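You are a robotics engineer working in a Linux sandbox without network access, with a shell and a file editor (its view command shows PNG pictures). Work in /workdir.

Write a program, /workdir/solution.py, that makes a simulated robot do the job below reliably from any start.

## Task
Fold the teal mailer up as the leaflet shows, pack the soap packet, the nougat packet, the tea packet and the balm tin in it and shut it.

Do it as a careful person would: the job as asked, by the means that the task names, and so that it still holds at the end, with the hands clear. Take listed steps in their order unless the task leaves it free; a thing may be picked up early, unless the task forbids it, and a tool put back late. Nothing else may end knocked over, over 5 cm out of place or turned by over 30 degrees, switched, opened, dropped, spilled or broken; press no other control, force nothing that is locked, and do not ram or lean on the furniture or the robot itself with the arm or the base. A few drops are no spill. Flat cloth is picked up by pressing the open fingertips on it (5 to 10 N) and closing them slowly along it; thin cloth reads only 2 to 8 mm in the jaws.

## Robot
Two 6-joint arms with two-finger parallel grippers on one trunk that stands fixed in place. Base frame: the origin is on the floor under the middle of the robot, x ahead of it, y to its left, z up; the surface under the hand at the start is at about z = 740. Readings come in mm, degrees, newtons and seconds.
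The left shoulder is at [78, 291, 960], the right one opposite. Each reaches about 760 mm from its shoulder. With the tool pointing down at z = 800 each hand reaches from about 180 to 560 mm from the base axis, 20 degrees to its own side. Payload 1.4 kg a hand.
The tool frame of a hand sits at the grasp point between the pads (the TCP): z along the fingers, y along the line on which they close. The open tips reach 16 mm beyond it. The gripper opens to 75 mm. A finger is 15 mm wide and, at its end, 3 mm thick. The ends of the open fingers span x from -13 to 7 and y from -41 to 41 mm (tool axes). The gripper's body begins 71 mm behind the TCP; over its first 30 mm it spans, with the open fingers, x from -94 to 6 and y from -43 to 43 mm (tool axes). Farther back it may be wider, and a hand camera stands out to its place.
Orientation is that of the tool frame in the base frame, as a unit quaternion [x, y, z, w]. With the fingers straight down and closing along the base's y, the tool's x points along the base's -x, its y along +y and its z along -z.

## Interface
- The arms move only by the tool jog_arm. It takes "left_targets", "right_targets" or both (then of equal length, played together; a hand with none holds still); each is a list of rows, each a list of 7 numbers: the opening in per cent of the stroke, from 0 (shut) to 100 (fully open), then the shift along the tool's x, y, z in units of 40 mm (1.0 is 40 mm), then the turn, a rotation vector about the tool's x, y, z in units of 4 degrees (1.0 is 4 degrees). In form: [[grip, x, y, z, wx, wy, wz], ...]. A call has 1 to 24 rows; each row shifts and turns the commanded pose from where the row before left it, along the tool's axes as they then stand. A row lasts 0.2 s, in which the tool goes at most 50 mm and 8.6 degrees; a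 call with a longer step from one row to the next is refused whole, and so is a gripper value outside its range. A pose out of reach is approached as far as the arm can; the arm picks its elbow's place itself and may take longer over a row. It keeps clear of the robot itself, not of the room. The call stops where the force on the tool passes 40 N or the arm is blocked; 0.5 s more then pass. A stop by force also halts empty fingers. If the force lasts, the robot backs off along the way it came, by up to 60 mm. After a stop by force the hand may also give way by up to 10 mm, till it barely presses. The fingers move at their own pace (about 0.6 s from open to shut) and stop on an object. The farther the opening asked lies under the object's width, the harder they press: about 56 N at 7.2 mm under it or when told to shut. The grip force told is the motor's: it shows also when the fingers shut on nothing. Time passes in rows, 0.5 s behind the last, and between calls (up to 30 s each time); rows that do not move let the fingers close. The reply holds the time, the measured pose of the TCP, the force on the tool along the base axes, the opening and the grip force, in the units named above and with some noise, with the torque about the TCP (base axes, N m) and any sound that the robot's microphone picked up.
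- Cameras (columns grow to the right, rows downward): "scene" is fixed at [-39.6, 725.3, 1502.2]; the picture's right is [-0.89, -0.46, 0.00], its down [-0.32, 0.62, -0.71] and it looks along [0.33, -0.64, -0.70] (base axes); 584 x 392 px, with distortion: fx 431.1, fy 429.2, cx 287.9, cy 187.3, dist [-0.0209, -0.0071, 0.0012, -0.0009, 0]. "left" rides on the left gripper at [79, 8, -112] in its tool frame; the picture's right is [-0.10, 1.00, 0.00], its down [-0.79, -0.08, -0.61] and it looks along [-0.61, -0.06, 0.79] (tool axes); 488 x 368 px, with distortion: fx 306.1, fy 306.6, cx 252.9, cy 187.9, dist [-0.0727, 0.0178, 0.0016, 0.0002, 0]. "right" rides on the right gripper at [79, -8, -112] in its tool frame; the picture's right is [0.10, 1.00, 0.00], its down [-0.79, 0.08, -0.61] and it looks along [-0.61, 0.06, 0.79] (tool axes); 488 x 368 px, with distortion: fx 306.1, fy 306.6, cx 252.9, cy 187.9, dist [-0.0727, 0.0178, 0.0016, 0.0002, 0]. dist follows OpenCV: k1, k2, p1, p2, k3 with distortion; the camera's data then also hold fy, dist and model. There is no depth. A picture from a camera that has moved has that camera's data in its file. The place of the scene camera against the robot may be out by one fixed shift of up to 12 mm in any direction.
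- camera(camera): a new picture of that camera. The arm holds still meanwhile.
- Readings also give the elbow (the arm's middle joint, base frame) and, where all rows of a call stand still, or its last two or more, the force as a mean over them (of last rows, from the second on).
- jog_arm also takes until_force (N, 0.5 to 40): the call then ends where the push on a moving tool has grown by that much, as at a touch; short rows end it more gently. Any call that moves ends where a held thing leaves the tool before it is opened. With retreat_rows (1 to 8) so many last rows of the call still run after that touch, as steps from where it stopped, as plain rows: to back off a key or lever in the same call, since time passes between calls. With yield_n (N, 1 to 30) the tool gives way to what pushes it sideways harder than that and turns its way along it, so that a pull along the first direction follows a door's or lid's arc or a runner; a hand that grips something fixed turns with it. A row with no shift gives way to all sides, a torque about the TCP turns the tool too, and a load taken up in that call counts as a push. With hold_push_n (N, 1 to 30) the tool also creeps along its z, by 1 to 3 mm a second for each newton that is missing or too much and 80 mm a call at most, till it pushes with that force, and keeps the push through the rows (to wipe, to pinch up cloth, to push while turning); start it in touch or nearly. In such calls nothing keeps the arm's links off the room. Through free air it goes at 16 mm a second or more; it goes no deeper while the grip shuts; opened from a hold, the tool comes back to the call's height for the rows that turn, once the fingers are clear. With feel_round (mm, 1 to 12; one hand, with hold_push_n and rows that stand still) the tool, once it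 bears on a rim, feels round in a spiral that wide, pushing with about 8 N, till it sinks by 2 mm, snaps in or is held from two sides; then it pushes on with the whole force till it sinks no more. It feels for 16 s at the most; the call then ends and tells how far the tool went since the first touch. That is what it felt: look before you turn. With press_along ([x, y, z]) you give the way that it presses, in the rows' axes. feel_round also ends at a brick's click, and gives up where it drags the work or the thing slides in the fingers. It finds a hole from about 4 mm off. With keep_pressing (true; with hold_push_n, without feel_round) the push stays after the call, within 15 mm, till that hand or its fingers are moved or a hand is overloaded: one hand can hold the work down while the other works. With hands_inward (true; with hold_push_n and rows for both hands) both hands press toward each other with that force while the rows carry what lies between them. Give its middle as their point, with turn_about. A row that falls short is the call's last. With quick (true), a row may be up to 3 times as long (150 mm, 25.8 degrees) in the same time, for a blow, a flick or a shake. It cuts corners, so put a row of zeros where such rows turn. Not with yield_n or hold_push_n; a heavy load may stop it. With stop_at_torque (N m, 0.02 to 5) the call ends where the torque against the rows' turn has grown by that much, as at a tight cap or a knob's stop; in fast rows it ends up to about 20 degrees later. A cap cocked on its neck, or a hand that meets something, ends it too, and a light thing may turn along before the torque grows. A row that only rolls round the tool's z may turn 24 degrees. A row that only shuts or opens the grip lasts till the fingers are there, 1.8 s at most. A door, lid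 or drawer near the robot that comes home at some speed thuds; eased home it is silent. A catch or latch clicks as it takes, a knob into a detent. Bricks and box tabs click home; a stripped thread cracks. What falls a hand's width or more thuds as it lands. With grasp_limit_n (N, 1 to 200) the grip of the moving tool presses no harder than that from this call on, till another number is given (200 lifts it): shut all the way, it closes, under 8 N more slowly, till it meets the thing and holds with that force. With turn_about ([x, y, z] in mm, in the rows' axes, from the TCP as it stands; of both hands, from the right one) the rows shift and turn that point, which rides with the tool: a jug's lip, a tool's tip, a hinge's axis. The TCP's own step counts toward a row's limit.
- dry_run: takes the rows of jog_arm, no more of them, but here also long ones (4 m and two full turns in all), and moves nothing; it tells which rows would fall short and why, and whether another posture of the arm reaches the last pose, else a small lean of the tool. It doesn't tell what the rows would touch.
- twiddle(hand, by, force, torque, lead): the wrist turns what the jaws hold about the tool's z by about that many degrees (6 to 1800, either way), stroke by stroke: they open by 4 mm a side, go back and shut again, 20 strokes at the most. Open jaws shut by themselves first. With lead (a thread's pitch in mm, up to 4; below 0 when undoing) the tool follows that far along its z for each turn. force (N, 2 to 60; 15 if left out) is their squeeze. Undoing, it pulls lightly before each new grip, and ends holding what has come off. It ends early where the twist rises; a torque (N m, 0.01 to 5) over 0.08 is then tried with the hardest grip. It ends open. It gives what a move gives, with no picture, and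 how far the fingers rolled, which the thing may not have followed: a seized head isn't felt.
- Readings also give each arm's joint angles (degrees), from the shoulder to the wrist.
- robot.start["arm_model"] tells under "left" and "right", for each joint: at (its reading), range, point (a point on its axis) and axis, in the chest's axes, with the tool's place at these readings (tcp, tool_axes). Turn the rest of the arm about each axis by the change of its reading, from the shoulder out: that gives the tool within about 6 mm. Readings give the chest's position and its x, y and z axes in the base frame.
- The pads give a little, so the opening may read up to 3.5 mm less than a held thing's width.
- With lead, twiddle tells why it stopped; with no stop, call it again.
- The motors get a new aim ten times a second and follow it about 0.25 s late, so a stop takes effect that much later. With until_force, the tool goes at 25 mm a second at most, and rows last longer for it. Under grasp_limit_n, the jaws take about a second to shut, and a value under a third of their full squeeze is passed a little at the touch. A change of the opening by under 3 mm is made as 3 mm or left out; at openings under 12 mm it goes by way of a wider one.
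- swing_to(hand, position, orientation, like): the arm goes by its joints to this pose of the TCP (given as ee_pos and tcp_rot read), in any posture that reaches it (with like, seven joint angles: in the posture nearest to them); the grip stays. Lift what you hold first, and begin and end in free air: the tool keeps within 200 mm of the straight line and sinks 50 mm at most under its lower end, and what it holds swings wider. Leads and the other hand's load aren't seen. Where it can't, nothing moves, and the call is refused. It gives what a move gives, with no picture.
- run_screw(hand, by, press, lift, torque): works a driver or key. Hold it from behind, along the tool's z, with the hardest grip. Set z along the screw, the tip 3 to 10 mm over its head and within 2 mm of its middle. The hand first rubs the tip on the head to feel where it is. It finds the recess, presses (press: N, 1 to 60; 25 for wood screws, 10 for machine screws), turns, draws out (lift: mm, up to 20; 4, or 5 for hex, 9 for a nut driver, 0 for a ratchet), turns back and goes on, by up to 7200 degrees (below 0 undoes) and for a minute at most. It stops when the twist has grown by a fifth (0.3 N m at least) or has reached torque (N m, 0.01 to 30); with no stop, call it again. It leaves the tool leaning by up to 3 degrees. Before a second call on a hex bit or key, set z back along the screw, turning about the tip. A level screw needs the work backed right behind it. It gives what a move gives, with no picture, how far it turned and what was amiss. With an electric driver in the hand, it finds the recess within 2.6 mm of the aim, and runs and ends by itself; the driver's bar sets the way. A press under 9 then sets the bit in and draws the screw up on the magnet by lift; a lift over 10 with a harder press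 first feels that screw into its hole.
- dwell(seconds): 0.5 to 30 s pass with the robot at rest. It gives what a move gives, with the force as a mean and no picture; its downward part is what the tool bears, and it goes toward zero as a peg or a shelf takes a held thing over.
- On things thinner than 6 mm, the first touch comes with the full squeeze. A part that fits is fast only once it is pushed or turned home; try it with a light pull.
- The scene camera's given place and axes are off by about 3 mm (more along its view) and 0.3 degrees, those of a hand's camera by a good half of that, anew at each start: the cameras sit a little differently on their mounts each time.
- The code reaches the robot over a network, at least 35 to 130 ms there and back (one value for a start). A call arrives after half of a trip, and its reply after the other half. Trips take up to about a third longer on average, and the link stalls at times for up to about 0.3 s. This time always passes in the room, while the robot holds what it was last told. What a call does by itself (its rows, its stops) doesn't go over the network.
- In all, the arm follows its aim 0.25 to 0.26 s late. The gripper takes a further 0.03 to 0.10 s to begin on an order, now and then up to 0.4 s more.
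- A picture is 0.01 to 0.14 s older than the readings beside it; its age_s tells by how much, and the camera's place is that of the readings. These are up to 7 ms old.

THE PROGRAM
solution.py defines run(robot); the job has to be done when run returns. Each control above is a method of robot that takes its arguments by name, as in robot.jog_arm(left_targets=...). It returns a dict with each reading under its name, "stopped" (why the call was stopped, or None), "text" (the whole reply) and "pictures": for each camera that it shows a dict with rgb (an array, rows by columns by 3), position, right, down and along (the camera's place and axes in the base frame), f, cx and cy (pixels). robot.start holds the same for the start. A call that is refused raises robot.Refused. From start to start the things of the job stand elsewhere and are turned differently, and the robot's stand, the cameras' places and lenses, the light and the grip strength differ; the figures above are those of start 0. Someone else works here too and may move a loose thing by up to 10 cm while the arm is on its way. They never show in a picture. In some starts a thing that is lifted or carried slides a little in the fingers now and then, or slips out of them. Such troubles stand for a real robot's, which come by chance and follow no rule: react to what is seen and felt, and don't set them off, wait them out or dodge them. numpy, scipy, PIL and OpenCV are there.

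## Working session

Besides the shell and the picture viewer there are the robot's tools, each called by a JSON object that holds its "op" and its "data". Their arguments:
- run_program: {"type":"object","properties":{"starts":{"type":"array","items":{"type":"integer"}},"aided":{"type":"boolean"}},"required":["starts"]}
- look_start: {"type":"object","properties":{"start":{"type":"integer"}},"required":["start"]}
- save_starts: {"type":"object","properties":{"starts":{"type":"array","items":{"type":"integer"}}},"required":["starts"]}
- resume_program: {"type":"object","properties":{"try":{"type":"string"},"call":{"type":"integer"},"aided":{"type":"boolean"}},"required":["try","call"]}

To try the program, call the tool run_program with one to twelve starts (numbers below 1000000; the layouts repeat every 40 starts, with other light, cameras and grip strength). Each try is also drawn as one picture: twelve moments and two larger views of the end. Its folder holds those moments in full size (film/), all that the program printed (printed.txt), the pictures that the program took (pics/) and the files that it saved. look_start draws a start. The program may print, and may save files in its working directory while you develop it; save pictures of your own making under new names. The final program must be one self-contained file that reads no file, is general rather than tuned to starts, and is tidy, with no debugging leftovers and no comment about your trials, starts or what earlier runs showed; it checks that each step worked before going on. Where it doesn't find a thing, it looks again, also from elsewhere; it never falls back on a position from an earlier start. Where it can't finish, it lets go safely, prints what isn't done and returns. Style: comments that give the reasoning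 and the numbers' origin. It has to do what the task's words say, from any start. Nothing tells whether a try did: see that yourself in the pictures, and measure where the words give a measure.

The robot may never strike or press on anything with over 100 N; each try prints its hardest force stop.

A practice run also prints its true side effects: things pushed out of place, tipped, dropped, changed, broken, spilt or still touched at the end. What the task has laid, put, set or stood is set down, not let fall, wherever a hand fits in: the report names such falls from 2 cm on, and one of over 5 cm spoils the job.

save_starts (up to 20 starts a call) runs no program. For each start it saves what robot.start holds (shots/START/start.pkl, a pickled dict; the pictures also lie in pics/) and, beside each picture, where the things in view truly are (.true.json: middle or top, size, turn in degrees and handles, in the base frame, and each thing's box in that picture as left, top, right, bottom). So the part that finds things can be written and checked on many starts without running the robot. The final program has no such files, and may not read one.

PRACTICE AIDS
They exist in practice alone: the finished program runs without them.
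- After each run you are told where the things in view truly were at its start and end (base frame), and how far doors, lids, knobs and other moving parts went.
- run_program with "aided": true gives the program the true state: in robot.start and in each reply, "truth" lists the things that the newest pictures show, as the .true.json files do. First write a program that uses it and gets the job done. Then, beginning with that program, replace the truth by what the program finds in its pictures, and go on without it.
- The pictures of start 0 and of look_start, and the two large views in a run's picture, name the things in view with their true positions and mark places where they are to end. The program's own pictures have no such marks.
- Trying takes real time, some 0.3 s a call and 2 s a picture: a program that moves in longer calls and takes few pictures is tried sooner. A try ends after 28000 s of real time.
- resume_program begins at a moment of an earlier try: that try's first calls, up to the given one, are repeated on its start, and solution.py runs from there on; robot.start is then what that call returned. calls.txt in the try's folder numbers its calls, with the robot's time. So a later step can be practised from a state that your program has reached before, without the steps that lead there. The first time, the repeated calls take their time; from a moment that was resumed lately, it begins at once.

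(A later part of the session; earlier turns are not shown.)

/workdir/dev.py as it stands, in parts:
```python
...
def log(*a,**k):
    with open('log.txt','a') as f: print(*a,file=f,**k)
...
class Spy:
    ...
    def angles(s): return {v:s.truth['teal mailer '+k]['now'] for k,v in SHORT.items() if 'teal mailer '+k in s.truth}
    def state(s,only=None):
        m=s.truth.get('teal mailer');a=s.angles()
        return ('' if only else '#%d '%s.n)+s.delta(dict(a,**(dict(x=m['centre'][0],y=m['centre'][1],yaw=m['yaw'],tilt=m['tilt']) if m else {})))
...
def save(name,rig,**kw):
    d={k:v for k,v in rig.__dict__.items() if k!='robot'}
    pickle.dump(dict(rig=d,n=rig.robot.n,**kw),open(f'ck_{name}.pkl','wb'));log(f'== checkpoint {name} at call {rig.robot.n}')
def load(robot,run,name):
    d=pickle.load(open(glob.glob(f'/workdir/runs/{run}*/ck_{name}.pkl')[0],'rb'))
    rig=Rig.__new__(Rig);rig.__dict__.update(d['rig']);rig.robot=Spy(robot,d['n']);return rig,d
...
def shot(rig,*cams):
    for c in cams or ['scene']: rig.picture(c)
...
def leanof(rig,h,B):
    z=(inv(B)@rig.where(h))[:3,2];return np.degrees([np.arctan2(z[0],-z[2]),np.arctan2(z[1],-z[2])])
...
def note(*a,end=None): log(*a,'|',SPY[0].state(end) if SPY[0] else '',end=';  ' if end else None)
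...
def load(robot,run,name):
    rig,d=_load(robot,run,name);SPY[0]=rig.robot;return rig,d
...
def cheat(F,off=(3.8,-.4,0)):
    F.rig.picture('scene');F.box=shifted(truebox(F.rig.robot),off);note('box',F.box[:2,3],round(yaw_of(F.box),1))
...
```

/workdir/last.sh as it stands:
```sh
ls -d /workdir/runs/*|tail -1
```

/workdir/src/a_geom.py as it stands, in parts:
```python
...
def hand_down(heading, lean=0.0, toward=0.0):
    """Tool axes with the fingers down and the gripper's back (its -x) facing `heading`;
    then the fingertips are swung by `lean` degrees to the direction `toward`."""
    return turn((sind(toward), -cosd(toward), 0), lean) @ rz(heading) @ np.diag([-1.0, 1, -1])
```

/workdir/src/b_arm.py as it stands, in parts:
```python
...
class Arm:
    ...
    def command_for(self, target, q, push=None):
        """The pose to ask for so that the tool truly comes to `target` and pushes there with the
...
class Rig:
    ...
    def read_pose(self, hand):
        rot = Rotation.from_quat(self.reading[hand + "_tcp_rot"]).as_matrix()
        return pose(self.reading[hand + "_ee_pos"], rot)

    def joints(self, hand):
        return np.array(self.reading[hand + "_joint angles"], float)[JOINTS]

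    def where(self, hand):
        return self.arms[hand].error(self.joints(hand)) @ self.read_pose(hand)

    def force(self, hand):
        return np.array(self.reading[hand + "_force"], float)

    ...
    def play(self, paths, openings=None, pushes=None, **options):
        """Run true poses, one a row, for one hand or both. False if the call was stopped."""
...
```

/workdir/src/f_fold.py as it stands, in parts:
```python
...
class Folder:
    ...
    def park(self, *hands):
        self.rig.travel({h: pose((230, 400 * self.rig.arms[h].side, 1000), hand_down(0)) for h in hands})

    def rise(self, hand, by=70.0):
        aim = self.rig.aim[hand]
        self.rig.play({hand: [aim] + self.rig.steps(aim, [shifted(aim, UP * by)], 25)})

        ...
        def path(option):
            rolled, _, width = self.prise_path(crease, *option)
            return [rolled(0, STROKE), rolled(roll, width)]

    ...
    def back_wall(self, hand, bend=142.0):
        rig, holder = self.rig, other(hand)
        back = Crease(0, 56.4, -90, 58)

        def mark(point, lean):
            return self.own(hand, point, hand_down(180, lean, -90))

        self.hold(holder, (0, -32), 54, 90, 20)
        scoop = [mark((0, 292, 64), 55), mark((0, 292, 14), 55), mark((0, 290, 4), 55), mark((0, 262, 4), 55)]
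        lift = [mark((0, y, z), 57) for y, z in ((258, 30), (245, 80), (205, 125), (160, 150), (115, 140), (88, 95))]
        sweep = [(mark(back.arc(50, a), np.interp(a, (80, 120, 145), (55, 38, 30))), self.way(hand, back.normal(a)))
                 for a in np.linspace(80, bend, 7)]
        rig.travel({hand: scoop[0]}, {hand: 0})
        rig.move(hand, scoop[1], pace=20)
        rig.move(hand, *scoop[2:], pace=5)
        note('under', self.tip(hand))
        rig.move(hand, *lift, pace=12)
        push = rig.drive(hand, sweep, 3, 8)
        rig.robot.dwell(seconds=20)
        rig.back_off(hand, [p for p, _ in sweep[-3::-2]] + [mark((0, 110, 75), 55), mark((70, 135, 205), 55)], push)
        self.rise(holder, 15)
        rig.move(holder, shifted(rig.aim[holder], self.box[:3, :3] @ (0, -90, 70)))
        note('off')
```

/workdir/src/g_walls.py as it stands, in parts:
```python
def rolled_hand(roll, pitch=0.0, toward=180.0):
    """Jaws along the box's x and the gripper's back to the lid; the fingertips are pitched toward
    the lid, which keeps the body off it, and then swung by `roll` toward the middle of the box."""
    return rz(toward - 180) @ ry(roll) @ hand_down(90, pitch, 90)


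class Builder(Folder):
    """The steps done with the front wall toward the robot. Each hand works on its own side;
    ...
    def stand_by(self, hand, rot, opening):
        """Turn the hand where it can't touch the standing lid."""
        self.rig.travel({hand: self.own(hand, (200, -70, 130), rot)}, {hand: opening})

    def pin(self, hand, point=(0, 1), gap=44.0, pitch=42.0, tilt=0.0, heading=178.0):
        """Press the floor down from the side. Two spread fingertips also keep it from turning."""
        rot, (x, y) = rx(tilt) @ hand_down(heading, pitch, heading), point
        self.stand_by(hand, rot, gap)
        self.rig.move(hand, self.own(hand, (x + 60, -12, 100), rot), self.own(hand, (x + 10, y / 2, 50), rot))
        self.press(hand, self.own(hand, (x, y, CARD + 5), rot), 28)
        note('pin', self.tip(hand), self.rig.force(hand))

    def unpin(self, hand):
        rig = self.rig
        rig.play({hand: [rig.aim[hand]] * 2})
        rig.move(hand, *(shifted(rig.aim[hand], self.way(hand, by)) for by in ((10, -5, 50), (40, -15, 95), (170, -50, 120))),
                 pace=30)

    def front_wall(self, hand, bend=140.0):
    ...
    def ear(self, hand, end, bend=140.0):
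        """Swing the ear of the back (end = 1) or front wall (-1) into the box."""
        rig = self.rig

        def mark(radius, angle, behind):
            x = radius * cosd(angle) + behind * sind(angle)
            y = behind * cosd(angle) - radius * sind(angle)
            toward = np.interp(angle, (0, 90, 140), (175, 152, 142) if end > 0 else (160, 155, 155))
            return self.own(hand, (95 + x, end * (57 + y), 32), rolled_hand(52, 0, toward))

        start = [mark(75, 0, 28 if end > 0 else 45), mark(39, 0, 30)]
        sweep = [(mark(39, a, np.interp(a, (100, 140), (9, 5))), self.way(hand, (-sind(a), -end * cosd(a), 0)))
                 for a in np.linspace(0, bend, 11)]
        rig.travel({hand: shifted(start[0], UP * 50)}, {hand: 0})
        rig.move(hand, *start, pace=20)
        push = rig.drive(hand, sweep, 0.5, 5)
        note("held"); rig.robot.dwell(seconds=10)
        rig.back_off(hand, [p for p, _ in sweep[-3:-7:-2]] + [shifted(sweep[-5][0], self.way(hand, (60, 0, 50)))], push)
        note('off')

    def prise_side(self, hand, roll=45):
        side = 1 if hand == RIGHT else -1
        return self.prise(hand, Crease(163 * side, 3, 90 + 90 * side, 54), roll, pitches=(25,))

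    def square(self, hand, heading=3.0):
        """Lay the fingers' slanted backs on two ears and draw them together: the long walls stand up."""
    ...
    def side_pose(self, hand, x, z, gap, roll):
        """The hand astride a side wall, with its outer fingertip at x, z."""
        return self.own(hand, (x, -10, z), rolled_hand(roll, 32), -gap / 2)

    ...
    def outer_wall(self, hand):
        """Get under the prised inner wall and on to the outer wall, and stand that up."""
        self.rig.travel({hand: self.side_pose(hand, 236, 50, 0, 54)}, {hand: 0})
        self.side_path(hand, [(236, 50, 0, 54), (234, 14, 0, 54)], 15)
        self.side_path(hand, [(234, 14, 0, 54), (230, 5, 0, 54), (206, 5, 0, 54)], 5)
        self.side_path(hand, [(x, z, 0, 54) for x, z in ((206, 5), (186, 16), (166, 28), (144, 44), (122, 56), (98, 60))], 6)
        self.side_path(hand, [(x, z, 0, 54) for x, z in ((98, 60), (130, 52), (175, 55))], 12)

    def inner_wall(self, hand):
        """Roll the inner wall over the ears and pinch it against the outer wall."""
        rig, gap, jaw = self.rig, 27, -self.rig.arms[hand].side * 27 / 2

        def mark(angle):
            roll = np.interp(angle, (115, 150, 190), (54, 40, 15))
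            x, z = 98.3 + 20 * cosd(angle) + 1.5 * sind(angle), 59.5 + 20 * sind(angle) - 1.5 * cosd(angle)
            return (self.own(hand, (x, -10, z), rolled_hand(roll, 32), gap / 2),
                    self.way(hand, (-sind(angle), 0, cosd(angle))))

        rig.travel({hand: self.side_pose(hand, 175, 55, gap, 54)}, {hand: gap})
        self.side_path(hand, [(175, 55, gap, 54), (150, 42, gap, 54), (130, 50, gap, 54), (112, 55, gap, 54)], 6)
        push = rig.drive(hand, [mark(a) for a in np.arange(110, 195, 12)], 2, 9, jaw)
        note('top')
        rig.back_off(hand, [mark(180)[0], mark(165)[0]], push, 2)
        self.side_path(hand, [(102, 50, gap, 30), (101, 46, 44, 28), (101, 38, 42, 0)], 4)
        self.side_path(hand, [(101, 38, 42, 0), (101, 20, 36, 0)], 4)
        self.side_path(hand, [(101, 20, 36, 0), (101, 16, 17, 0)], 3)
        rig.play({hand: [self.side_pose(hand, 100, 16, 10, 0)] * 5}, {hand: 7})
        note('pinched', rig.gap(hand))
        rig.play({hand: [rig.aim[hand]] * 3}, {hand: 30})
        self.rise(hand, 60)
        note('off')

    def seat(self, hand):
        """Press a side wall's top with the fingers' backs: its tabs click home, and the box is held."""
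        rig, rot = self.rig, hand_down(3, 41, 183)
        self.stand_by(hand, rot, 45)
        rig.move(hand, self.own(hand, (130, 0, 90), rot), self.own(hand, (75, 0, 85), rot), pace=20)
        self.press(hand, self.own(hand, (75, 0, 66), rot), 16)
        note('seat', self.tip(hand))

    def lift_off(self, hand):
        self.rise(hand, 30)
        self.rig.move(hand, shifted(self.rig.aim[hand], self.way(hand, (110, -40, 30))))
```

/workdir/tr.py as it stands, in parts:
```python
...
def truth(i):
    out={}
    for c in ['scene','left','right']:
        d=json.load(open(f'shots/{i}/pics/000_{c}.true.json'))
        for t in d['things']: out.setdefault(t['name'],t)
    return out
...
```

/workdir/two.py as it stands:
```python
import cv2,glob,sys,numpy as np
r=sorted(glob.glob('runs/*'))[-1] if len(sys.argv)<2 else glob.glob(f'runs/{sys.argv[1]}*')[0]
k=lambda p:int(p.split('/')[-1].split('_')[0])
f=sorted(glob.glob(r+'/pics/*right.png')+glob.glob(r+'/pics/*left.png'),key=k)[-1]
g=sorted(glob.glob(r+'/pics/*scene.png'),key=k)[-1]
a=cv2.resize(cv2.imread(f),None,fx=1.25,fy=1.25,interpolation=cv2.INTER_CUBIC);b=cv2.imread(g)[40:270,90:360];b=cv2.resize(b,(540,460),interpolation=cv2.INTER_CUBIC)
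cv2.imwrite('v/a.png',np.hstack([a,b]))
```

{"op": "resume_program", "data": {"try": "047_start8", "call": 255, "aided": true}}

```text
start 8: the program ran to its end; ended at 586 s after 58 calls; force stops 0; side effects: none; picture: runs/050_start8/film.png
truly, at the start (base frame, mm): teal mailer middle [376.0, -87.0, 741.0], turned -10.0 degrees; soap packet middle [225.0, 265.0, 751.0], turned -72.0 degrees; teal mailer inside top [376.0, -83.0, 743.0], turned -10.0 degrees; nougat packet middle [215.0, 170.0, 750.0], turned 69.0 degrees; tea packet middle [242.0, -246.0, 751.0], turned 179.0 degrees; balm tin middle [375.0, -298.0, 751.0], turned 119.0 degrees; teal mailer left lid wing middle [299.0, 100.0, 741.0], turned to 0.0 degrees (shut 90.0, open 0.0); teal mailer lid middle [405.0, 80.0, 741.0], turned to -0.0 degrees (shut 90.0, open 0.0); teal mailer left back ear middle [273.0, 17.0, 741.0], turned to 0.0 degrees (shut 90.0, open 0.0); teal mailer tuck flap middle [419.0, 159.0, 741.0], turned to -0.0 degrees (shut 90.0, open 0.0); teal mailer back wall middle [391.0, -2.0, 741.0], turned to -0.0 degrees (shut 90.0, open 0.0); teal mailer left outer wall middle [250.0, -64.0, 741.0], turned to -0.0 degrees (shut 90.0, open 0.0); teal mailer left front ear middle [243.0, -148.0, 741.0], turned to -0.0 degrees (shut 90.0, open 0.0); teal mailer left wall top middle [218.0, -59.0, 741.0], turned to 0.0 degrees (shut 90.0, open 0.0); teal mailer front wall middle [361.0, -171.0, 741.0], turned to 0.0 degrees (shut 90.0, open 0.0); teal mailer left inner wall middle [187.0, -53.0, 741.0], turned to 0.0 degrees (shut 90.0, open 0.0)
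truly, at the end (base frame, mm): teal mailer middle [463.0, -77.0, 741.0], turned -85.0 degrees; soap packet middle [225.0, 265.0, 751.0], turned -72.0 degrees; teal mailer inside top [467.0, -76.0, 743.0], turned -85.0 degrees; nougat packet middle [215.0, 170.0, 750.0], turned 69.0 degrees; tea packet middle [242.0, -246.0, 751.0], turned 179.0 degrees; balm tin middle [383.0, -281.0, 751.0], turned 118.0 degrees; teal mailer right wall top middle [472.0, -172.0, 799.0], turned to 93.4 degrees (shut 90.0, open 0.0); teal mailer right outer wall middle [473.0, -175.0, 771.0], turned to 89.5 degrees (shut 90.0, open 0.0); teal mailer right inner wall middle [472.0, -168.0, 771.0], turned to 85.9 degrees (shut 90.0, open 0.0); teal mailer right back ear middle [504.0, -168.0, 770.0], turned to 89.5 degrees (shut 90.0, open 0.0); teal mailer front wall middle [406.0, -82.0, 770.0], turned to 88.5 degrees (shut 90.0, open 0.0); teal mailer left inner wall middle [445.0, 114.0, 746.0], turned to 11.0 degrees (shut 90.0, open 0.0)
truly, parts that move: teal mailer left lid wing turns from 90 (shut) to 0 (open) degrees: 0 at the start, -0.9 to 0.1 on the way, -0.9 at the end; teal mailer lid turns from 90 (shut) to 0 (open) degrees: -0 at the start, -1.1 to -0 on the way, -0.8 at the end; teal mailer left back ear turns from 90 (shut) to 0 (open) degrees: 0 at the start, 0 to 90.8 on the way, 75.6 at the end; teal mailer tuck flap turns from 90 (shut) to 0 (open) degrees: -0 at the start, -0 to 11.1 on the way, 11.1 at the end; teal mailer back wall turns from 90 (shut) to 0 (open) degrees: -0 at the start, -0 to 91.2 on the way, 89.1 at the end; teal mailer left outer wall turns from 90 (shut) to 0 (open) degrees: -0 at the start, -0.7 to 15.9 on the way, 0.2 at the end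; teal mailer left front ear turns from 90 (shut) to 0 (open) degrees: -0 at the start, -0 to 107.1 on the way, 81 at the end; teal mailer left wall top turns from 90 (shut) to 0 (open) degrees: 0 at the start, -1.5 to 8.4 on the way, -1.5 at the end
```

```bash
cd /workdir && cat $(sh last.sh)/log.txt | cut -c1-170
```

```text
dx -3
prise (90, 25) caught 61.6 5.2 [-216.6   -5.1   -3.5] | #258 lfe=76 rfe=90 rbe=90 ro=90 rt=95 ri=85 x=439 y=6 yaw=-91
  kept 58.5 57.9 3.9 | #259 lt=6 li=12
  off | #261 lt=0 li=-0
dx 0
prise (90, 25) caught 63.2 11.3 [-216.    -6.1   -3.6] | #264 
  kept 60.8 57.9 12.1 | #265 lt=8 li=10
  off | #267 lt=1 li=-1
dx 3
prise (90, 25) caught 64.0 14.7 [-218.5   -3.7   -3.2] | #270 
  kept 60.1 57.9 12.0 | #271 lt=8 li=11
  off | #273 lt=1 li=-1
prise (90, 25) caught 62.4 6.7 [-216.8   -6.2   -4.8] | #276 
   #277 stopped: stopped in row 19 (left hand): the held thing left the tool; the commanded pose is now the measured one
  kept 48.8 51.7 0.0 | #278 lfe=107 lbe=91 li=14 rt=93 x=452 y=-11 yaw=-88
  off | #280 F=88
box [455.9 -12.6] -87.7 | #281 
== checkpoint lprise at call 281
    [234.  14.   0.  54.] [-224.  -13.    5.] 0.0 | #283 B=91
    [206.   5.   0.  54.] [-200.   -8.    2.] 0.0 | #284 x=454 y=-22
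    [98. 60.  0. 54.] [-100.  -13.   46.] 0.0 | #285 B=89 lfe=81 lbe=76 lo=16 lt=8 li=25 x=463 y=-77 yaw=-84 tilt=4
    [175.  55.   0.  54.] [-167.  -12.   44.] 0.0 | #286 lt=1 li=15 tilt=0
    [112.  55.  27.  54.] [-106.  -14.   47.] 26.9 | #288 lo=1
top | #297 
    [101.  38.  42.   0.] [-93. -12.  34.] 41.3 | #299 
    [101.  20.  36.   0.] [-91. -11.  19.] 35.5 | #300 
    [101.  16.  17.   0.] [-91. -14.  12.] 16.4 | #301 
pinched 7.0 | #302 
off | #304 
seat [-95.  -23.3   5.9] | #307 lt=-2 li=11
box [467.1 -77.3] -84.6 | #313 
== checkpoint side2 at call 313
wall 125
```

```bash
cd /workdir && cat runs/042*/solution.py; cat runs/046*/solution.py; sed -i 's/rig.robot.dwell(seconds=20)/rig.robot.dwell(seconds=8)/; s/rig.robot.dwell(seconds=10)/rig.robot.dwell(seconds=4)/' src/g_walls.py src/f_fold.py
cat > solution.py <<'E'
import sys; sys.path.insert(0,'/workdir')
from dev import *
@guarded
def run(robot):
    rig,d=load(robot,'036','turned');spy=rig.robot;rig.carrying=False;F=Builder(rig);F.box=d['B'];cheat(F)
    for h in HANDS:
        for i in range(3):
            if F.prise_side(h): break
        F.park(h);cheat(F)
    save('prised',rig,B=F.box)
    F.front_wall(LEFT);F.stand_by(LEFT,rolled_hand(52,0,160),0);cheat(F);save('front',rig,B=F.box)
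    F.pin(RIGHT);F.ear(LEFT,1);F.ear(LEFT,-1);F.stand_by(LEFT,rolled_hand(52,0,160),0);F.unpin(RIGHT);cheat(F)
    F.stand_by(RIGHT,rolled_hand(52,0,160),0);F.pin(LEFT);F.ear(RIGHT,1);F.ear(RIGHT,-1);save('ears',rig,B=F.box)
    F.outer_wall(RIGHT);F.unpin(LEFT);F.square(LEFT);F.inner_wall(RIGHT);F.seat(RIGHT);F.lift_off(LEFT);cheat(F);save('seat',rig,B=F.box)
    F.outer_wall(LEFT);F.inner_wall(LEFT);F.seat(LEFT);F.lift_off(LEFT);F.lift_off(RIGHT);F.park(*HANDS);cheat(F);save('side2',rig,B=F.box)
E
```

```text
import sys; sys.path.insert(0,'/workdir')
from dev import *
@guarded
def run(robot):
    rig,d=load(robot,'036','turned');spy=rig.robot;F=Builder(rig);F.box=d['B']
    F.prise_side(LEFT);F.stand_by(LEFT,hand_down(180),50);cheat(F)
    F.stand_by(RIGHT,rolled_hand(0,25),75);F.prise_side(RIGHT);F.stand_by(RIGHT,hand_down(180,47,180),0);cheat(F);save('prised',rig,B=F.box)
    F.front_wall(LEFT)
    F.stand_by(LEFT,rolled_hand(52,0,160),0);cheat(F);save('front',rig,B=F.box)
    F.pin(RIGHT);F.ear(LEFT,1);F.ear(LEFT,-1)
    F.stand_by(LEFT,hand_down(178,42,178),44);F.unpin(RIGHT);F.stand_by(RIGHT,rolled_hand(52,0,160),0)
    F.pin(LEFT);F.ear(RIGHT,1);F.ear(RIGHT,-1)
    F.stand_by(RIGHT,rolled_hand(54,26),0);cheat(F);save('ears',rig,B=F.box)
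    F.side_wall(RIGHT)
    F.stand_by(RIGHT,hand_down(178,42,178),44);cheat(F);shot(rig,RIGHT);save('side1',rig,B=F.box)
import sys; sys.path.insert(0,'/workdir')
import dev; dev.DEBUG=True
from dev import *
@guarded
def run(robot):
    rig,d=load(robot,'042','ears');spy=rig.robot;F=Builder(rig);F.box=d['B']
    F.outer_wall(RIGHT);F.unpin(LEFT);F.square(LEFT);cheat(F);save('square',rig,B=F.box)
    F.inner_wall(RIGHT)
    F.stand_by(RIGHT,hand_down(178,42,178),44);cheat(F);shot(rig,RIGHT);save('side1',rig,B=F.box)
```

{"op": "resume_program", "data": {"try": "036_start8", "call": 85, "aided": true}}

```text
start 8: the program ran to its end; ended at 486 s after 194 calls; force stops 0; side effects: none; picture: runs/051_start8/film.png
truly, at the start (base frame, mm): teal mailer middle [376.0, -87.0, 741.0], turned -10.0 degrees; soap packet middle [225.0, 265.0, 751.0], turned -72.0 degrees; teal mailer inside top [376.0, -83.0, 743.0], turned -10.0 degrees; nougat packet middle [215.0, 170.0, 750.0], turned 69.0 degrees; tea packet middle [242.0, -246.0, 751.0], turned 179.0 degrees; balm tin middle [375.0, -298.0, 751.0], turned 119.0 degrees; teal mailer left lid wing middle [299.0, 100.0, 741.0], turned to 0.0 degrees (shut 90.0, open 0.0); teal mailer lid middle [405.0, 80.0, 741.0], turned to -0.0 degrees (shut 90.0, open 0.0); teal mailer left back ear middle [273.0, 17.0, 741.0], turned to 0.0 degrees (shut 90.0, open 0.0); teal mailer tuck flap middle [419.0, 159.0, 741.0], turned to -0.0 degrees (shut 90.0, open 0.0); teal mailer back wall middle [391.0, -2.0, 741.0], turned to -0.0 degrees (shut 90.0, open 0.0); teal mailer left outer wall middle [250.0, -64.0, 741.0], turned to -0.0 degrees (shut 90.0, open 0.0); teal mailer left front ear middle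 [243.0, -148.0, 741.0], turned to -0.0 degrees (shut 90.0, open 0.0); teal mailer left wall top middle [218.0, -59.0, 741.0], turned to 0.0 degrees (shut 90.0, open 0.0); teal mailer front wall middle [361.0, -171.0, 741.0], turned to 0.0 degrees (shut 90.0, open 0.0); teal mailer left inner wall middle [187.0, -53.0, 741.0], turned to 0.0 degrees (shut 90.0, open 0.0)
truly, at the end (base frame, mm): teal mailer middle [449.0, -25.0, 741.0], turned -99.0 degrees; soap packet middle [225.0, 265.0, 751.0], turned -72.0 degrees; teal mailer inside top [453.0, -26.0, 743.0], turned -99.0 degrees; nougat packet middle [215.0, 170.0, 750.0], turned 69.0 degrees; tea packet middle [242.0, -246.0, 751.0], turned 179.0 degrees; balm tin middle [381.0, -281.0, 751.0], turned 118.0 degrees; teal mailer right wall top middle [427.0, -157.0, 791.0], turned to 52.0 degrees (shut 90.0, open 0.0); teal mailer right inner wall middle [431.0, -132.0, 808.0], turned to 47.1 degrees (shut 90.0, open 0.0); teal mailer right front ear middle [398.0, -117.0, 772.0], turned to 81.4 degrees (shut 90.0, open 0.0); teal mailer right lid wing middle [502.0, -144.0, 854.0], turned to 0.0 degrees (shut 90.0, open 0.0); teal mailer right outer wall middle [430.0, -140.0, 764.0], turned to 51.8 degrees (shut 90.0, open 0.0); teal mailer left inner wall middle [473.0, 121.0, 818.0], turned to 20.9 degrees (shut 90.0, open 0.0); teal mailer right back ear middle [468.0, -129.0, 772.0], turned to 81.1 degrees (shut 90.0, open 0.0); teal mailer left wall top middle [472.0, 110.0, 789.0], turned to 1.3 degrees (shut 90.0, open 0.0); teal mailer left front ear middle [430.0, 78.0, 772.0], turned to 80.9 degrees (shut 90.0, open 0.0)
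truly, parts that move: teal mailer left lid wing turns from 90 (shut) to 0 (open) degrees: 0 at the start, 0 to 0.1 on the way, 0.1 at the end; teal mailer lid turns from 90 (shut) to 0 (open) degrees: -0 at the start, -0.9 to 0.5 on the way, -0.7 at the end; teal mailer left back ear turns from 90 (shut) to 0 (open) degrees: 0 at the start, -0.6 to 128.4 on the way, 88.4 at the end; teal mailer tuck flap turns from 90 (shut) to 0 (open) degrees: -0 at the start, -0 to 10.3 on the way, 10.3 at the end; teal mailer back wall turns from 90 (shut) to 0 (open) degrees: -0 at the start, -0 to 87.1 on the way, 82.7 at the end; teal mailer left outer wall turns from 90 (shut) to 0 (open) degrees: -0 at the start, -0.1 to 90.5 on the way, 50 at the end; teal mailer left front ear turns from 90 (shut) to 0 (open) degrees: -0 at the start, -10.8 to 136.9 on the way, 80.9 at the end; teal mailer left wall top turns from 90 (shut) to 0 (open) degrees: 0 at the start, -0.1 to 8.7 on the way, 1.3 at the end
```

```bash
cd /workdir && cat $(sh last.sh)/log.txt | cut -c1-170
```

```text
box [438.1   1.3] -89.3 | #86 F=22 B=83 T=10 x=434 y=2 yaw=-89
prise (90, 25) caught 64.0 14.9 [-218.4   -6.6   -4.3] | #89 y=4
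  kept 52.6 51.7 6.0 | #90 li=47 y=1
  off | #92 li=19
box [438.8  -0.4] -89.4 | #94 
prise (90, 25) caught 63.2 11.8 [219.1   0.3  -2.6] | #97 B=81 y=-3
  kept 52.6 51.7 6.2 | #98 ri=48 y=-1
  off | #100 ri=20 y=1
box [438.8   0.3] -90.0 | #102 
== checkpoint prised at call 102
pin [33.8 17.9 -6.9] [ 0.5  0.2 24.6] | #105 
under [ -19.8 -103.8   10.9] | #108 
held | #127 F=140 lfe=-10 rfe=-10 x=437
off | #131 F=83 lfe=-1 rfe=-1
box [440.5   0.9] -90.2 | #133 
== checkpoint front at call 133
pin [10.1 -8.  -5.7] [-0.9 -1.  25.5] | #136 B=79
held | #150 B=75 lbe=128
off | #152 lbe=74
held | #166 F=75 lfe=137
off | #168 lfe=79
box [440.5   0.9] -90.2 | #172 
pin [-10.9  -6.9  -6.6] [-1.6  0.6 27. ] | #176 
held | #190 rbe=127
off | #192 rbe=73
held | #206 rfe=138
off | #208 rfe=80
== checkpoint ears at call 208
    [234.  14.   0.  54.] [234. -11.  15.] 0.0 | #210 
    [206.   5.   0.  54.] [213.  -3.  11.] 0.0 | #211 
    [98. 60.  0. 54.] [100.  -7.  64.] 0.0 | #212 rfe=90 rbe=90 ro=90 rt=2 ri=22
    [175.  55.   0.  54.] [175. -11.  53.] 0.0 | #213 rfe=80 rbe=73 ro=43
rails [-87.    0.4  55.1] | #219 lfe=77 yaw=-91
square [-89.4   0.3  47.7] [-1.1  1.3 12.4] | #220 lfe=75 rfe=83 lbe=71 ro=34
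    [112.  55.  27.  54.] [116. -10.  52.] 26.9 | #222 rfe=89 rbe=89 ro=88
top | #231 ro=90 rt=69 ri=40
    [101.  38.  42.   0.] [98. -4. 46.] 41.0 | #233 rt=78
    [101.  20.  36.   0.] [98. -2. 30.] 34.3 | #234 rt=98 ri=43
    [101.  16.  17.   0.] [98. -2. 27.] 19.1 | #235 rt=88 ri=75
pinched 15.6 | #236 rt=76 ri=93
off | #238 lfe=74 rfe=88 lbe=69 rbe=86 ro=65 rt=56 ri=49
seat [77.   0.3 60.6] | #241 rfe=85 ro=43 ri=65
box [440.   -0.3] -91.2 | #244 F=88 B=87 rfe=84
== checkpoint seat at call 244
    [234.  14.   0.  54.] [-233.  -12.   15.] 0.0 | #246 
    [206.   5.   0.  54.] [-207.   -8.    7.] 0.0 | #247 
    [98. 60.  0. 54.] [-120.    4.   50.] 0.0 | #248 lfe=83 rfe=131 lbe=82 rbe=131 lo=50 lt=2 li=21 ro=53 rt=52 ri=69 x=440 y=-21 yaw=-93
    [175.  55.   0.  54.] [-174.  -11.   53.] 0.0 | #249 B=84 lo=24
    [112.  55.  27.  54.] [-117.   -7.   52.] 26.9 | #251 lfe=87 lbe=86 lo=70 lt=5 li=27
top | #263 lfe=90 lbe=90 rbe=132 lo=90 li=22
    [101.  38.  42.   0.] [-118.   -1.   68.] 43.7 | #265 rfe=135 rbe=135 lt=8 ro=55 x=445 y=-24 yaw=-95
    [101.  20.  36.   0.] [-114.   15.   50.] 35.5 | #266 li=26 x=450 y=-27 yaw=-99
    [101.  16.  17.   0.] [-102.   14.   39.] 16.8 | #267 lt=7
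pinched 7.0 | #268 lt=2 li=21
off | #270 lfe=89 lo=83
seat [-86.5  -3.3  50.6] | #273 lbe=88
box [452.7 -25.4] -99.2 | #279 lfe=81 rfe=81 rbe=81 ro=52 ri=47 y=-25
== checkpoint side2 at call 279
wall 400
```

```bash
cd /workdir && cat runs/046*/log.txt | cut -c1-900; diff <(sed -n '/def inner_wall/,/def seat/p' src/g_walls.py) /dev/null | head -0; ls runs/051*/film runs/051*/pics; sed -n 208,246p runs/051*/calls.txt | cut -c1-100
```

```text
    [234.  14.   0.  54.] [235. -11.  15.] 0.0 | #212 F=74 B=76 lfe=81 rfe=82 lbe=76 rbe=74 ri=20 x=439 y=6 yaw=-91
    [206.   5.   0.  54.] [213.  -2.  11.] 0.0 | #213 ri=22
    [98. 60.  0. 54.] [101.  -5.  64.] 0.0 | #214 B=74 rfe=89 rbe=89 ro=89 rt=2 ri=24
    [175.  55.   0.  54.] [175. -12.  53.] 0.0 | #215 rfe=82 rbe=74 ro=42
rails [-85.5  -0.2  55.4] | #221 
square [-88.7   0.2  48. ] [ 0.7  0.3 13.9] | #222 lfe=78 lbe=72 rbe=80 ro=35
box [442.8   5.6] -90.6 | #223 
== checkpoint square at call 223
    [112.  55.  27.  54.] [117. -10.  51.] 26.9 | #225 rfe=89 rbe=89 ro=87
d2.0 1 3 3 | ro=90 rt=4 ri=26;  d2.2 1 4 3 | rt=8 ri=32;  d2.3 2 4 2 | rt=14 ri=40;  d2.2 2 5 1 | rt=24 ri=43;  d1.9 0 2 -1 | rt=37;  d2.0 0 1 -2 | rt=48;  d2.1 0 0 -4 | rt=57;  d2.5 -1 -1 -5 | ro=89 rt=64;  d3.0 -1 0 -3 | rt=72;  top | #234 
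    [101.  38.  42.   0.] [99. -3. 45.] 44.1 | #236 F=88 ro=90 rt=76
    [101.  20.  36.   0.] [99. -1. 29.] 35.9 | #237 rt=96 ri=45
    [101.  16.  14.   0.] [97. -1. 26.] 18.3 | #238 rt=86 ri=78
pinched 18.7 | #239 
pinched 8.6 | #240 rt=74 ri=106
off | #242 rt=76 ri=103
box [442.6   6. ] -90.5 | #244 B=87
== checkpoint side1 at call 245
wall 72
runs/051_start8/film:
00_166s.png
01_166s.png
02_197s.png
03_216s.png
04_242s.png
05_267s.png
06_305s.png
07_340s.png
08_380s.png
09_423s.png
10_473s.png
11_486s.png

runs/051_start8/pics:
111_scene.json
111_scene.png
112_scene.json
112_scene.png
121_scene.json
121_scene.png
130_scene.json
130_scene.png
164_scene.json
164_scene.png
206_scene.json
206_scene.png
284_scene.json
284_scene.png
321_scene.json
321_scene.png
208 358.6 s jog_arm
209 360.1 s jog_arm
210 361.4 s jog_arm
211 363.6 s jog_arm
212 368.4 s jog_arm
213 370.6 s jog_arm
214 372.2 s jog_arm
215 374.6 s jog_arm
216 380.1 s jog_arm
217 381.4 s jog_arm
218 383.0 s jog_arm
219 385.6 s jog_arm
220 387.8 s jog_arm
221 389.1 s jog_arm
222 392.2 s jog_arm
223 393.0 s jog_arm
224 393.8 s jog_arm
225 394.8 s jog_arm
226 395.5 s jog_arm
227 396.3 s jog_arm
228 397.1 s jog_arm
229 397.9 s jog_arm
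230 398.6 s jog_arm
231 399.4 s jog_arm
232 401.0 s jog_arm
233 404.2 s jog_arm
234 406.0 s jog_arm
235 408.9 s jog_arm
236 410.4 s jog_arm
237 411.8 s jog_arm
238 413.7 s jog_arm
239 417.7 s jog_arm
240 420.1 s jog_arm
241 422.7 s jog_arm
242 424.1 s jog_arm
243 425.5 s jog_arm
244 425.5 s camera
245 429.2 s jog_arm
246 430.6 s jog_arm
```

```bash
cd /workdir && python - <<'E'
s=open('src/g_walls.py').read()
s=s.replace('''        rig.play({hand: [self.side_pose(hand, 100, 16, 10, 0)] * 5}, {hand: 7})
        note('pinched', rig.gap(hand))
''','''        rig.play({hand: [self.side_pose(hand, 100, 20, 10, 0)] * 8}, {hand: 0})
        note('pinched', rig.gap(hand))
''')
open('src/g_walls.py','w').write(s)
E
cat > solution.py <<'E'
import sys; sys.path.insert(0,'/workdir')
from dev import *
@guarded
def run(robot):
    rig,d=load(robot,'051','ears');spy=rig.robot;F=Builder(rig);F.box=d['B']
    F.outer_wall(RIGHT);F.unpin(LEFT);F.square(LEFT);F.inner_wall(RIGHT);F.seat(RIGHT);F.lift_off(LEFT);cheat(F);save('seat',rig,B=F.box)
    F.outer_wall(LEFT);F.inner_wall(LEFT);F.seat(LEFT);F.lift_off(LEFT);F.lift_off(RIGHT);F.park(*HANDS);cheat(F);save('side2',rig,B=F.box)
E
```

```text
(no output)
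```

{"op": "resume_program", "data": {"try": "051_start8", "call": 208, "aided": true}}

```text
start 8: the program ran to its end; ended at 487 s after 71 calls; force stops 0; side effects: none; picture: runs/052_start8/film.png
truly, at the start (base frame, mm): teal mailer middle [376.0, -87.0, 741.0], turned -10.0 degrees; soap packet middle [225.0, 265.0, 751.0], turned -72.0 degrees; teal mailer inside top [376.0, -83.0, 743.0], turned -10.0 degrees; nougat packet middle [215.0, 170.0, 750.0], turned 69.0 degrees; tea packet middle [242.0, -246.0, 751.0], turned 179.0 degrees; balm tin middle [375.0, -298.0, 751.0], turned 119.0 degrees; teal mailer left lid wing middle [299.0, 100.0, 741.0], turned to 0.0 degrees (shut 90.0, open 0.0); teal mailer lid middle [405.0, 80.0, 741.0], turned to -0.0 degrees (shut 90.0, open 0.0); teal mailer left back ear middle [273.0, 17.0, 741.0], turned to 0.0 degrees (shut 90.0, open 0.0); teal mailer tuck flap middle [419.0, 159.0, 741.0], turned to -0.0 degrees (shut 90.0, open 0.0); teal mailer back wall middle [391.0, -2.0, 741.0], turned to -0.0 degrees (shut 90.0, open 0.0); teal mailer left outer wall middle [250.0, -64.0, 741.0], turned to -0.0 degrees (shut 90.0, open 0.0); teal mailer left front ear middle [243.0, -148.0, 741.0], turned to -0.0 degrees (shut 90.0, open 0.0); teal mailer left wall top middle [218.0, -59.0, 741.0], turned to 0.0 degrees (shut 90.0, open 0.0); teal mailer front wall middle [361.0, -171.0, 741.0], turned to 0.0 degrees (shut 90.0, open 0.0); teal mailer left inner wall middle [187.0, -53.0, 741.0], turned to 0.0 degrees (shut 90.0, open 0.0)
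truly, at the end (base frame, mm): teal mailer middle [452.0, -31.0, 741.0], turned -104.0 degrees; soap packet middle [225.0, 265.0, 751.0], turned -72.0 degrees; teal mailer inside top [456.0, -32.0, 743.0], turned -104.0 degrees; nougat packet middle [215.0, 170.0, 750.0], turned 69.0 degrees; tea packet middle [242.0, -246.0, 751.0], turned 179.0 degrees; balm tin middle [382.0, -279.0, 751.0], turned 118.0 degrees; teal mailer right wall top middle [421.0, -161.0, 790.0], turned to 51.4 degrees (shut 90.0, open 0.0); teal mailer right inner wall middle [427.0, -137.0, 809.0], turned to 43.6 degrees (shut 90.0, open 0.0); teal mailer right lid wing middle [497.0, -154.0, 854.0], turned to -1.3 degrees (shut 90.0, open 0.0); teal mailer right front ear middle [395.0, -119.0, 772.0], turned to 81.4 degrees (shut 90.0, open 0.0); teal mailer right outer wall middle [425.0, -145.0, 764.0], turned to 51.7 degrees (shut 90.0, open 0.0); teal mailer right back ear middle [464.0, -135.0, 772.0], turned to 83.1 degrees (shut 90.0, open 0.0); teal mailer left inner wall middle [487.0, 114.0, 818.0], turned to 20.8 degrees (shut 90.0, open 0.0); teal mailer left wall top middle [484.0, 103.0, 789.0], turned to 0.9 degrees (shut 90.0, open 0.0)
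truly, parts that move: teal mailer left lid wing turns from 90 (shut) to 0 (open) degrees: 0 at the start, 0 to 0.1 on the way, 0.1 at the end; teal mailer lid turns from 90 (shut) to 0 (open) degrees: -0 at the start, -0.9 to 0.5 on the way, -0.9 at the end; teal mailer left back ear turns from 90 (shut) to 0 (open) degrees: 0 at the start, -0.6 to 128.4 on the way, 90 at the end; teal mailer tuck flap turns from 90 (shut) to 0 (open) degrees: -0 at the start, -0 to 10.5 on the way, 10.5 at the end; teal mailer back wall turns from 90 (shut) to 0 (open) degrees: -0 at the start, -0 to 86.6 on the way, 82.7 at the end; teal mailer left outer wall turns from 90 (shut) to 0 (open) degrees: -0 at the start, -0.1 to 90.6 on the way, 49.7 at the end; teal mailer left front ear turns from 90 (shut) to 0 (open) degrees: -0 at the start, -10.8 to 136.9 on the way, 80.8 at the end; teal mailer left wall top turns from 90 (shut) to 0 (open) degrees: 0 at the start, -0.2 to 8.8 on the way, 0.9 at the end
```

```bash
cd /workdir && cat $(sh last.sh)/log.txt | cut -c1-170
```

```text
    [234.  14.   0.  54.] [234. -11.  15.] 0.0 | #210 F=74 B=76 lfe=79 rfe=80 lbe=74 ri=20 x=437 yaw=-90
    [206.   5.   0.  54.] [212.  -3.  11.] 0.0 | #211 
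    [98. 60.  0. 54.] [100.  -7.  64.] 0.0 | #212 B=74 rfe=90 rbe=90 ro=90 rt=2 ri=22
    [175.  55.   0.  54.] [175. -12.  52.] 0.0 | #213 rfe=80 rbe=73 ro=43
rails [-86.7   0.5  55.3] | #219 lfe=77
square [-89.4  -0.2  47.8] [-0.3  1.4 13.7] | #220 lfe=75 rfe=84 lbe=72 li=19 ro=34
    [112.  55.  27.  54.] [117. -10.  52.] 26.9 | #222 rfe=89 rbe=89 ro=88
top | #231 ro=90 rt=71 ri=40
    [101.  38.  42.   0.] [98. -4. 45.] 41.3 | #233 rt=79
    [101.  20.  36.   0.] [98. -1. 30.] 35.9 | #234 rt=97 ri=42
    [101.  16.  17.   0.] [98. -0. 27.] 19.9 | #235 rt=90 ri=71
pinched 17.2 | #236 rt=82 ri=84
off | #238 rfe=88 lbe=70 rbe=86 ro=63 rt=58 ri=47
seat [76.   0.9 61.2] | #241 lfe=72 lbe=68 rbe=88 ro=48 ri=64
box [440.   -0.3] -91.2 | #244 F=88 B=86 rfe=85
== checkpoint seat at call 244
    [234.  14.   0.  54.] [-233.  -12.   14.] 0.0 | #246 
    [206.   5.   0.  54.] [-207.   -9.    7.] 0.0 | #247 
    [98. 60.  0. 54.] [-121.    3.   48.] 0.0 | #248 lfe=82 rfe=127 lbe=81 rbe=132 lo=47 lt=2 li=21 ro=59 rt=50 ri=70 x=439 y=-23 yaw=-94
    [175.  55.   0.  54.] [-174.  -12.   52.] 0.0 | #249 B=84 lo=22
    [112.  55.  27.  54.] [-117.   -8.   51.] 26.9 | #251 lfe=86 lbe=86 lo=68 lt=6 li=28
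top | #263 lfe=90 lbe=90 rbe=134 lo=90 lt=3 li=21 ro=61
    [101.  38.  42.   0.] [-117.   -1.   68.] 43.7 | #265 lfe=93 rfe=128 lbe=93 rbe=136 lt=9 x=443 y=-26 yaw=-96
    [101.  20.  36.   0.] [-102.   20.   66.] 35.5 | #266 lfe=90 lbe=90 lt=7 li=23 x=453 y=-34 yaw=-103
    [101.  16.  17.   0.] [-98.  16.  38.] 16.4 | #267 rfe=130 rbe=138 li=27 ro=63
pinched 0.0 | #268 lfe=89 lo=84 lt=4 li=25 rw=-4
off | #270 lo=80 li=21
seat [-105.8  -24.7    2.4] | #273 lfe=83 lo=50 lt=-0
box [455.9 -31.6] -103.7 | #279 rfe=81 rbe=83 ro=52 rt=51 ri=44 rw=-1 y=-31
== checkpoint side2 at call 279
wall 169
```

```bash
cd /workdir && cat > solution.py <<'E'
import sys; sys.path.insert(0,'/workdir')
from dev import *
@guarded
def run(robot):
    rig,d=load(robot,'051','ears');spy=rig.robot;F=Builder(rig);F.box=d['B'];h=RIGHT
    rig.reading=robot.start
    for a in HANDS: rig.command[a]=rig.read_pose(a);rig.aim[a]=rig.where(a)
    log(rig.reading['right_grasp_force'],rig.gap(h),rig.force(h),spy.angles())
    shot(rig,RIGHT,'scene');log(spy.angles())
    for k,t in spy.truth.items():
        if 'right inner' in k or 'right wall top' in k: log(k,{a:b for a,b in t.items() if a not in('name','box')})
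    for i in range(3):
        r=spy.jog_arm(right_targets=[[0,0,0,0,0,0,0]]);log(r['right_opening'],r['right_grasp_force'],r['right_force'],spy.state())
    r=spy.jog_arm(right_targets=[[0,0,0,0,0,0,0]]*3,grasp_limit_n=200);log(r['right_opening'],r['right_grasp_force'],r['right_force'],spy.state())
E
```

```text
(no output)
```

{"op": "resume_program", "data": {"try": "052_start8", "call": 236, "aided": true}}

```text
start 8: the program ran to its end; ended at 414 s after 6 calls; force stops 0; side effects: welcome mailer right side is still touched; welcome mailer right inner is still touched; welcome mailer left front ear is still touched; welcome mailer left back ear is still touched; picture: runs/053_start8/film.png
truly, at the start (base frame, mm): teal mailer middle [376.0, -87.0, 741.0], turned -10.0 degrees; soap packet middle [225.0, 265.0, 751.0], turned -72.0 degrees; teal mailer inside top [376.0, -83.0, 743.0], turned -10.0 degrees; nougat packet middle [215.0, 170.0, 750.0], turned 69.0 degrees; tea packet middle [242.0, -246.0, 751.0], turned 179.0 degrees; balm tin middle [375.0, -298.0, 751.0], turned 119.0 degrees; teal mailer left lid wing middle [299.0, 100.0, 741.0], turned to 0.0 degrees (shut 90.0, open 0.0); teal mailer lid middle [405.0, 80.0, 741.0], turned to -0.0 degrees (shut 90.0, open 0.0); teal mailer left back ear middle [273.0, 17.0, 741.0], turned to 0.0 degrees (shut 90.0, open 0.0); teal mailer tuck flap middle [419.0, 159.0, 741.0], turned to -0.0 degrees (shut 90.0, open 0.0); teal mailer back wall middle [391.0, -2.0, 741.0], turned to -0.0 degrees (shut 90.0, open 0.0); teal mailer left outer wall middle [250.0, -64.0, 741.0], turned to -0.0 degrees (shut 90.0, open 0.0); teal mailer left front ear middle [243.0, -148.0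, 741.0], turned to -0.0 degrees (shut 90.0, open 0.0); teal mailer left wall top middle [218.0, -59.0, 741.0], turned to 0.0 degrees (shut 90.0, open 0.0); teal mailer front wall middle [361.0, -171.0, 741.0], turned to 0.0 degrees (shut 90.0, open 0.0); teal mailer left inner wall middle [187.0, -53.0, 741.0], turned to 0.0 degrees (shut 90.0, open 0.0)
truly, at the end (base frame, mm): teal mailer middle [437.0, 1.0, 742.0], turned -90.0 degrees; soap packet middle [225.0, 265.0, 751.0], turned -72.0 degrees; teal mailer inside top [441.0, 1.0, 743.0], turned -90.0 degrees; nougat packet middle [215.0, 170.0, 750.0], turned 69.0 degrees; tea packet middle [242.0, -246.0, 751.0], turned 179.0 degrees; balm tin middle [382.0, -279.0, 751.0], turned 118.0 degrees; teal mailer right inner wall middle [436.0, -84.0, 774.0], turned to 87.3 degrees (shut 90.0, open 0.0); teal mailer right outer wall middle [436.0, -97.0, 771.0], turned to 90.1 degrees (shut 90.0, open 0.0); teal mailer right wall top middle [436.0, -93.0, 801.0], turned to 79.5 degrees (shut 90.0, open 0.0); teal mailer right front ear middle [404.0, -94.0, 770.0], turned to 89.6 degrees (shut 90.0, open 0.0); teal mailer right back ear middle [470.0, -94.0, 772.0], turned to 89.6 degrees (shut 90.0, open 0.0); teal mailer left front ear middle [405.0, 103.0, 769.0], turned to 73.8 degrees (shut 90.0, open 0.0); teal mailer left back ear middle [473.0, 104.0, 771.0], turned to 70.7 degrees (shut 90.0, open 0.0); teal mailer left outer wall middle [438.0, 129.0, 742.0], turned to 0.3 degrees (shut 90.0, open 0.0); teal mailer left lid wing middle [504.0, 109.0, 855.0], turned to 0.1 degrees (shut 90.0, open 0.0); teal mailer left wall top middle [438.0, 161.0, 742.0], turned to 1.1 degrees (shut 90.0, open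 0.0)
truly, parts that move: teal mailer left lid wing turns from 90 (shut) to 0 (open) degrees: 0 at the start, 0 to 0.1 on the way, 0.1 at the end; teal mailer lid turns from 90 (shut) to 0 (open) degrees: -0 at the start, -0.3 to -0 on the way, -0.3 at the end; teal mailer left back ear turns from 90 (shut) to 0 (open) degrees: 0 at the start, 0 to 73.9 on the way, 70.7 at the end; teal mailer tuck flap turns from 90 (shut) to 0 (open) degrees: -0 at the start, -0 to -0 on the way, -0 at the end; teal mailer back wall turns from 90 (shut) to 0 (open) degrees: -0 at the start, -0 to 76.1 on the way, 74.1 at the end; teal mailer left outer wall turns from 90 (shut) to 0 (open) degrees: -0 at the start, -0 to 0.3 on the way, 0.3 at the end; teal mailer left front ear turns from 90 (shut) to 0 (open) degrees: -0 at the start, -0 to 79.4 on the way, 73.8 at the end; teal mailer left wall top turns from 90 (shut) to 0 (open) degrees: 0 at the start, 0 to 1.1 on the way, 1.1 at the end
```

```bash
cd /workdir && cat $(sh last.sh)/log.txt | cut -c1-600; python two.py
```

```text
38.2 17.2 [ 0.4 -1.   2. ] {'lfe': 73.8, 'rfe': 89.5, 'lbe': 70.7, 'rbe': 89.5, 'lo': 0.3, 'lt': 1.1, 'ro': 89.8, 'rt': 82.1, 'ri': 83.8, 'lw': 0.1}
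{'lfe': 73.8, 'rfe': 89.5, 'lbe': 70.7, 'rbe': 89.5, 'lo': 0.3, 'lt': 1.1, 'ro': 89.8, 'rt': 82.0, 'ri': 83.9, 'lw': 0.1}
teal mailer right inner wall {'centre': [436.0, -83.0, 774.0], 'handles': [[436.0, -78.0, 753.0]], 'moves': 'turns', 'axis': [-1.0, 0.01, 0.0], 'pivot': [436.0, -90.0, 801.0], 'now': 83.9, 'shut_open': [90.0, 0.0]}
teal mailer right wall top {'centre': [436.0, -94.0, 801.0], 'moves': 'turns', 'axis': [-1.0, 0.01, 0.0], 'pivot': [436.0, -97.0, 800.0], 'now': 82.0, 'shut_open': [90.0, 0.0]}
16.8 37.4 [-0.4, -1.1, 2.2] #211 lfe=74 rfe=90 lbe=71 rbe=90 ro=90 rt=81 ri=85 x=437 yaw=-91
16.8 36.4 [0.0, -0.9, 2.7] #212 
16.8 35.9 [0.0, -1.3, 2.7] #213 ri=86
16.4 34.8 [0.7, -0.6, 2.0] #214 rt=80
wall 7
```

View /workdir/v/a.png

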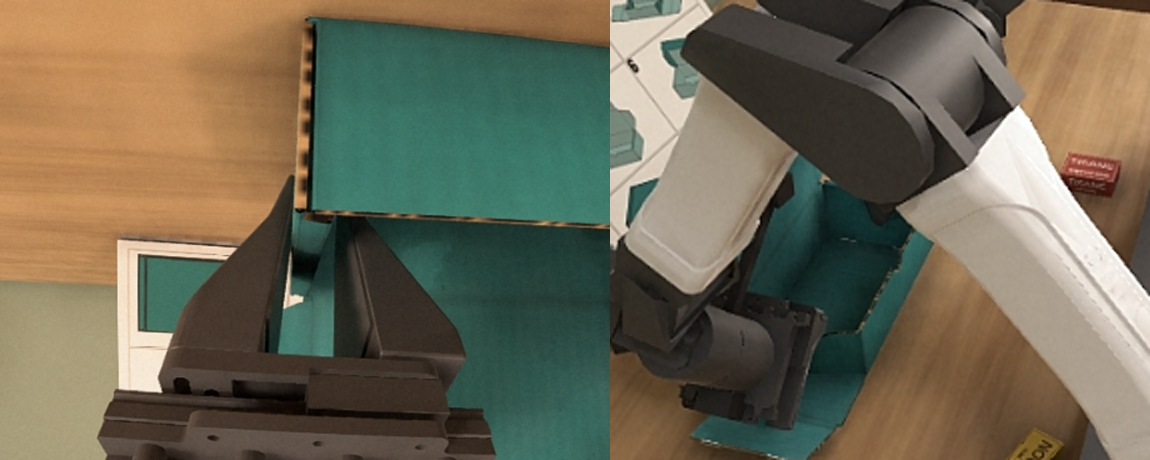

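```bash
cd /workdir && cat > solution.py <<'E'
import sys; sys.path.insert(0,'/workdir')
from dev import *
@guarded
def run(robot):
    rig,d=load(robot,'051','ears');spy=rig.robot;F=Builder(rig);F.box=d['B'];h=RIGHT;spy.n=236
    rig.reading=robot.start
    for a in HANDS: rig.aim[a]=rig.where(a)
    rig.aim[h]=F.side_pose(h,100,20,10,0);rig.command[h]=rig.arms[h].command_for(rig.aim[h],rig.joints(h))[0];rig.opening[h]=0
    rig.aim[LEFT]=F.own(LEFT,(80,-3,58),hand_down(3,41,183));rig.command[LEFT]=rig.arms[LEFT].command_for(rig.aim[LEFT],rig.joints(LEFT),(0,0,-14))[0];rig.opening[LEFT]=42
    for r in (4,8,12,6,0,-4,0):
        rig.play({h:[F.side_pose(h,100,22,10,r)]*2});note(r,rig.gap(h),rig.reading['right_grasp_force'],leanof(rig,h,F.box),rig.force(h))
    rig.play({h: [rig.aim[h]] * 3}, {h: 30});F.rise(h,60);note('off')
    F.seat(RIGHT);F.lift_off(LEFT);cheat(F);save('seat',rig,B=F.box)
E
```

```text
(no output)
```

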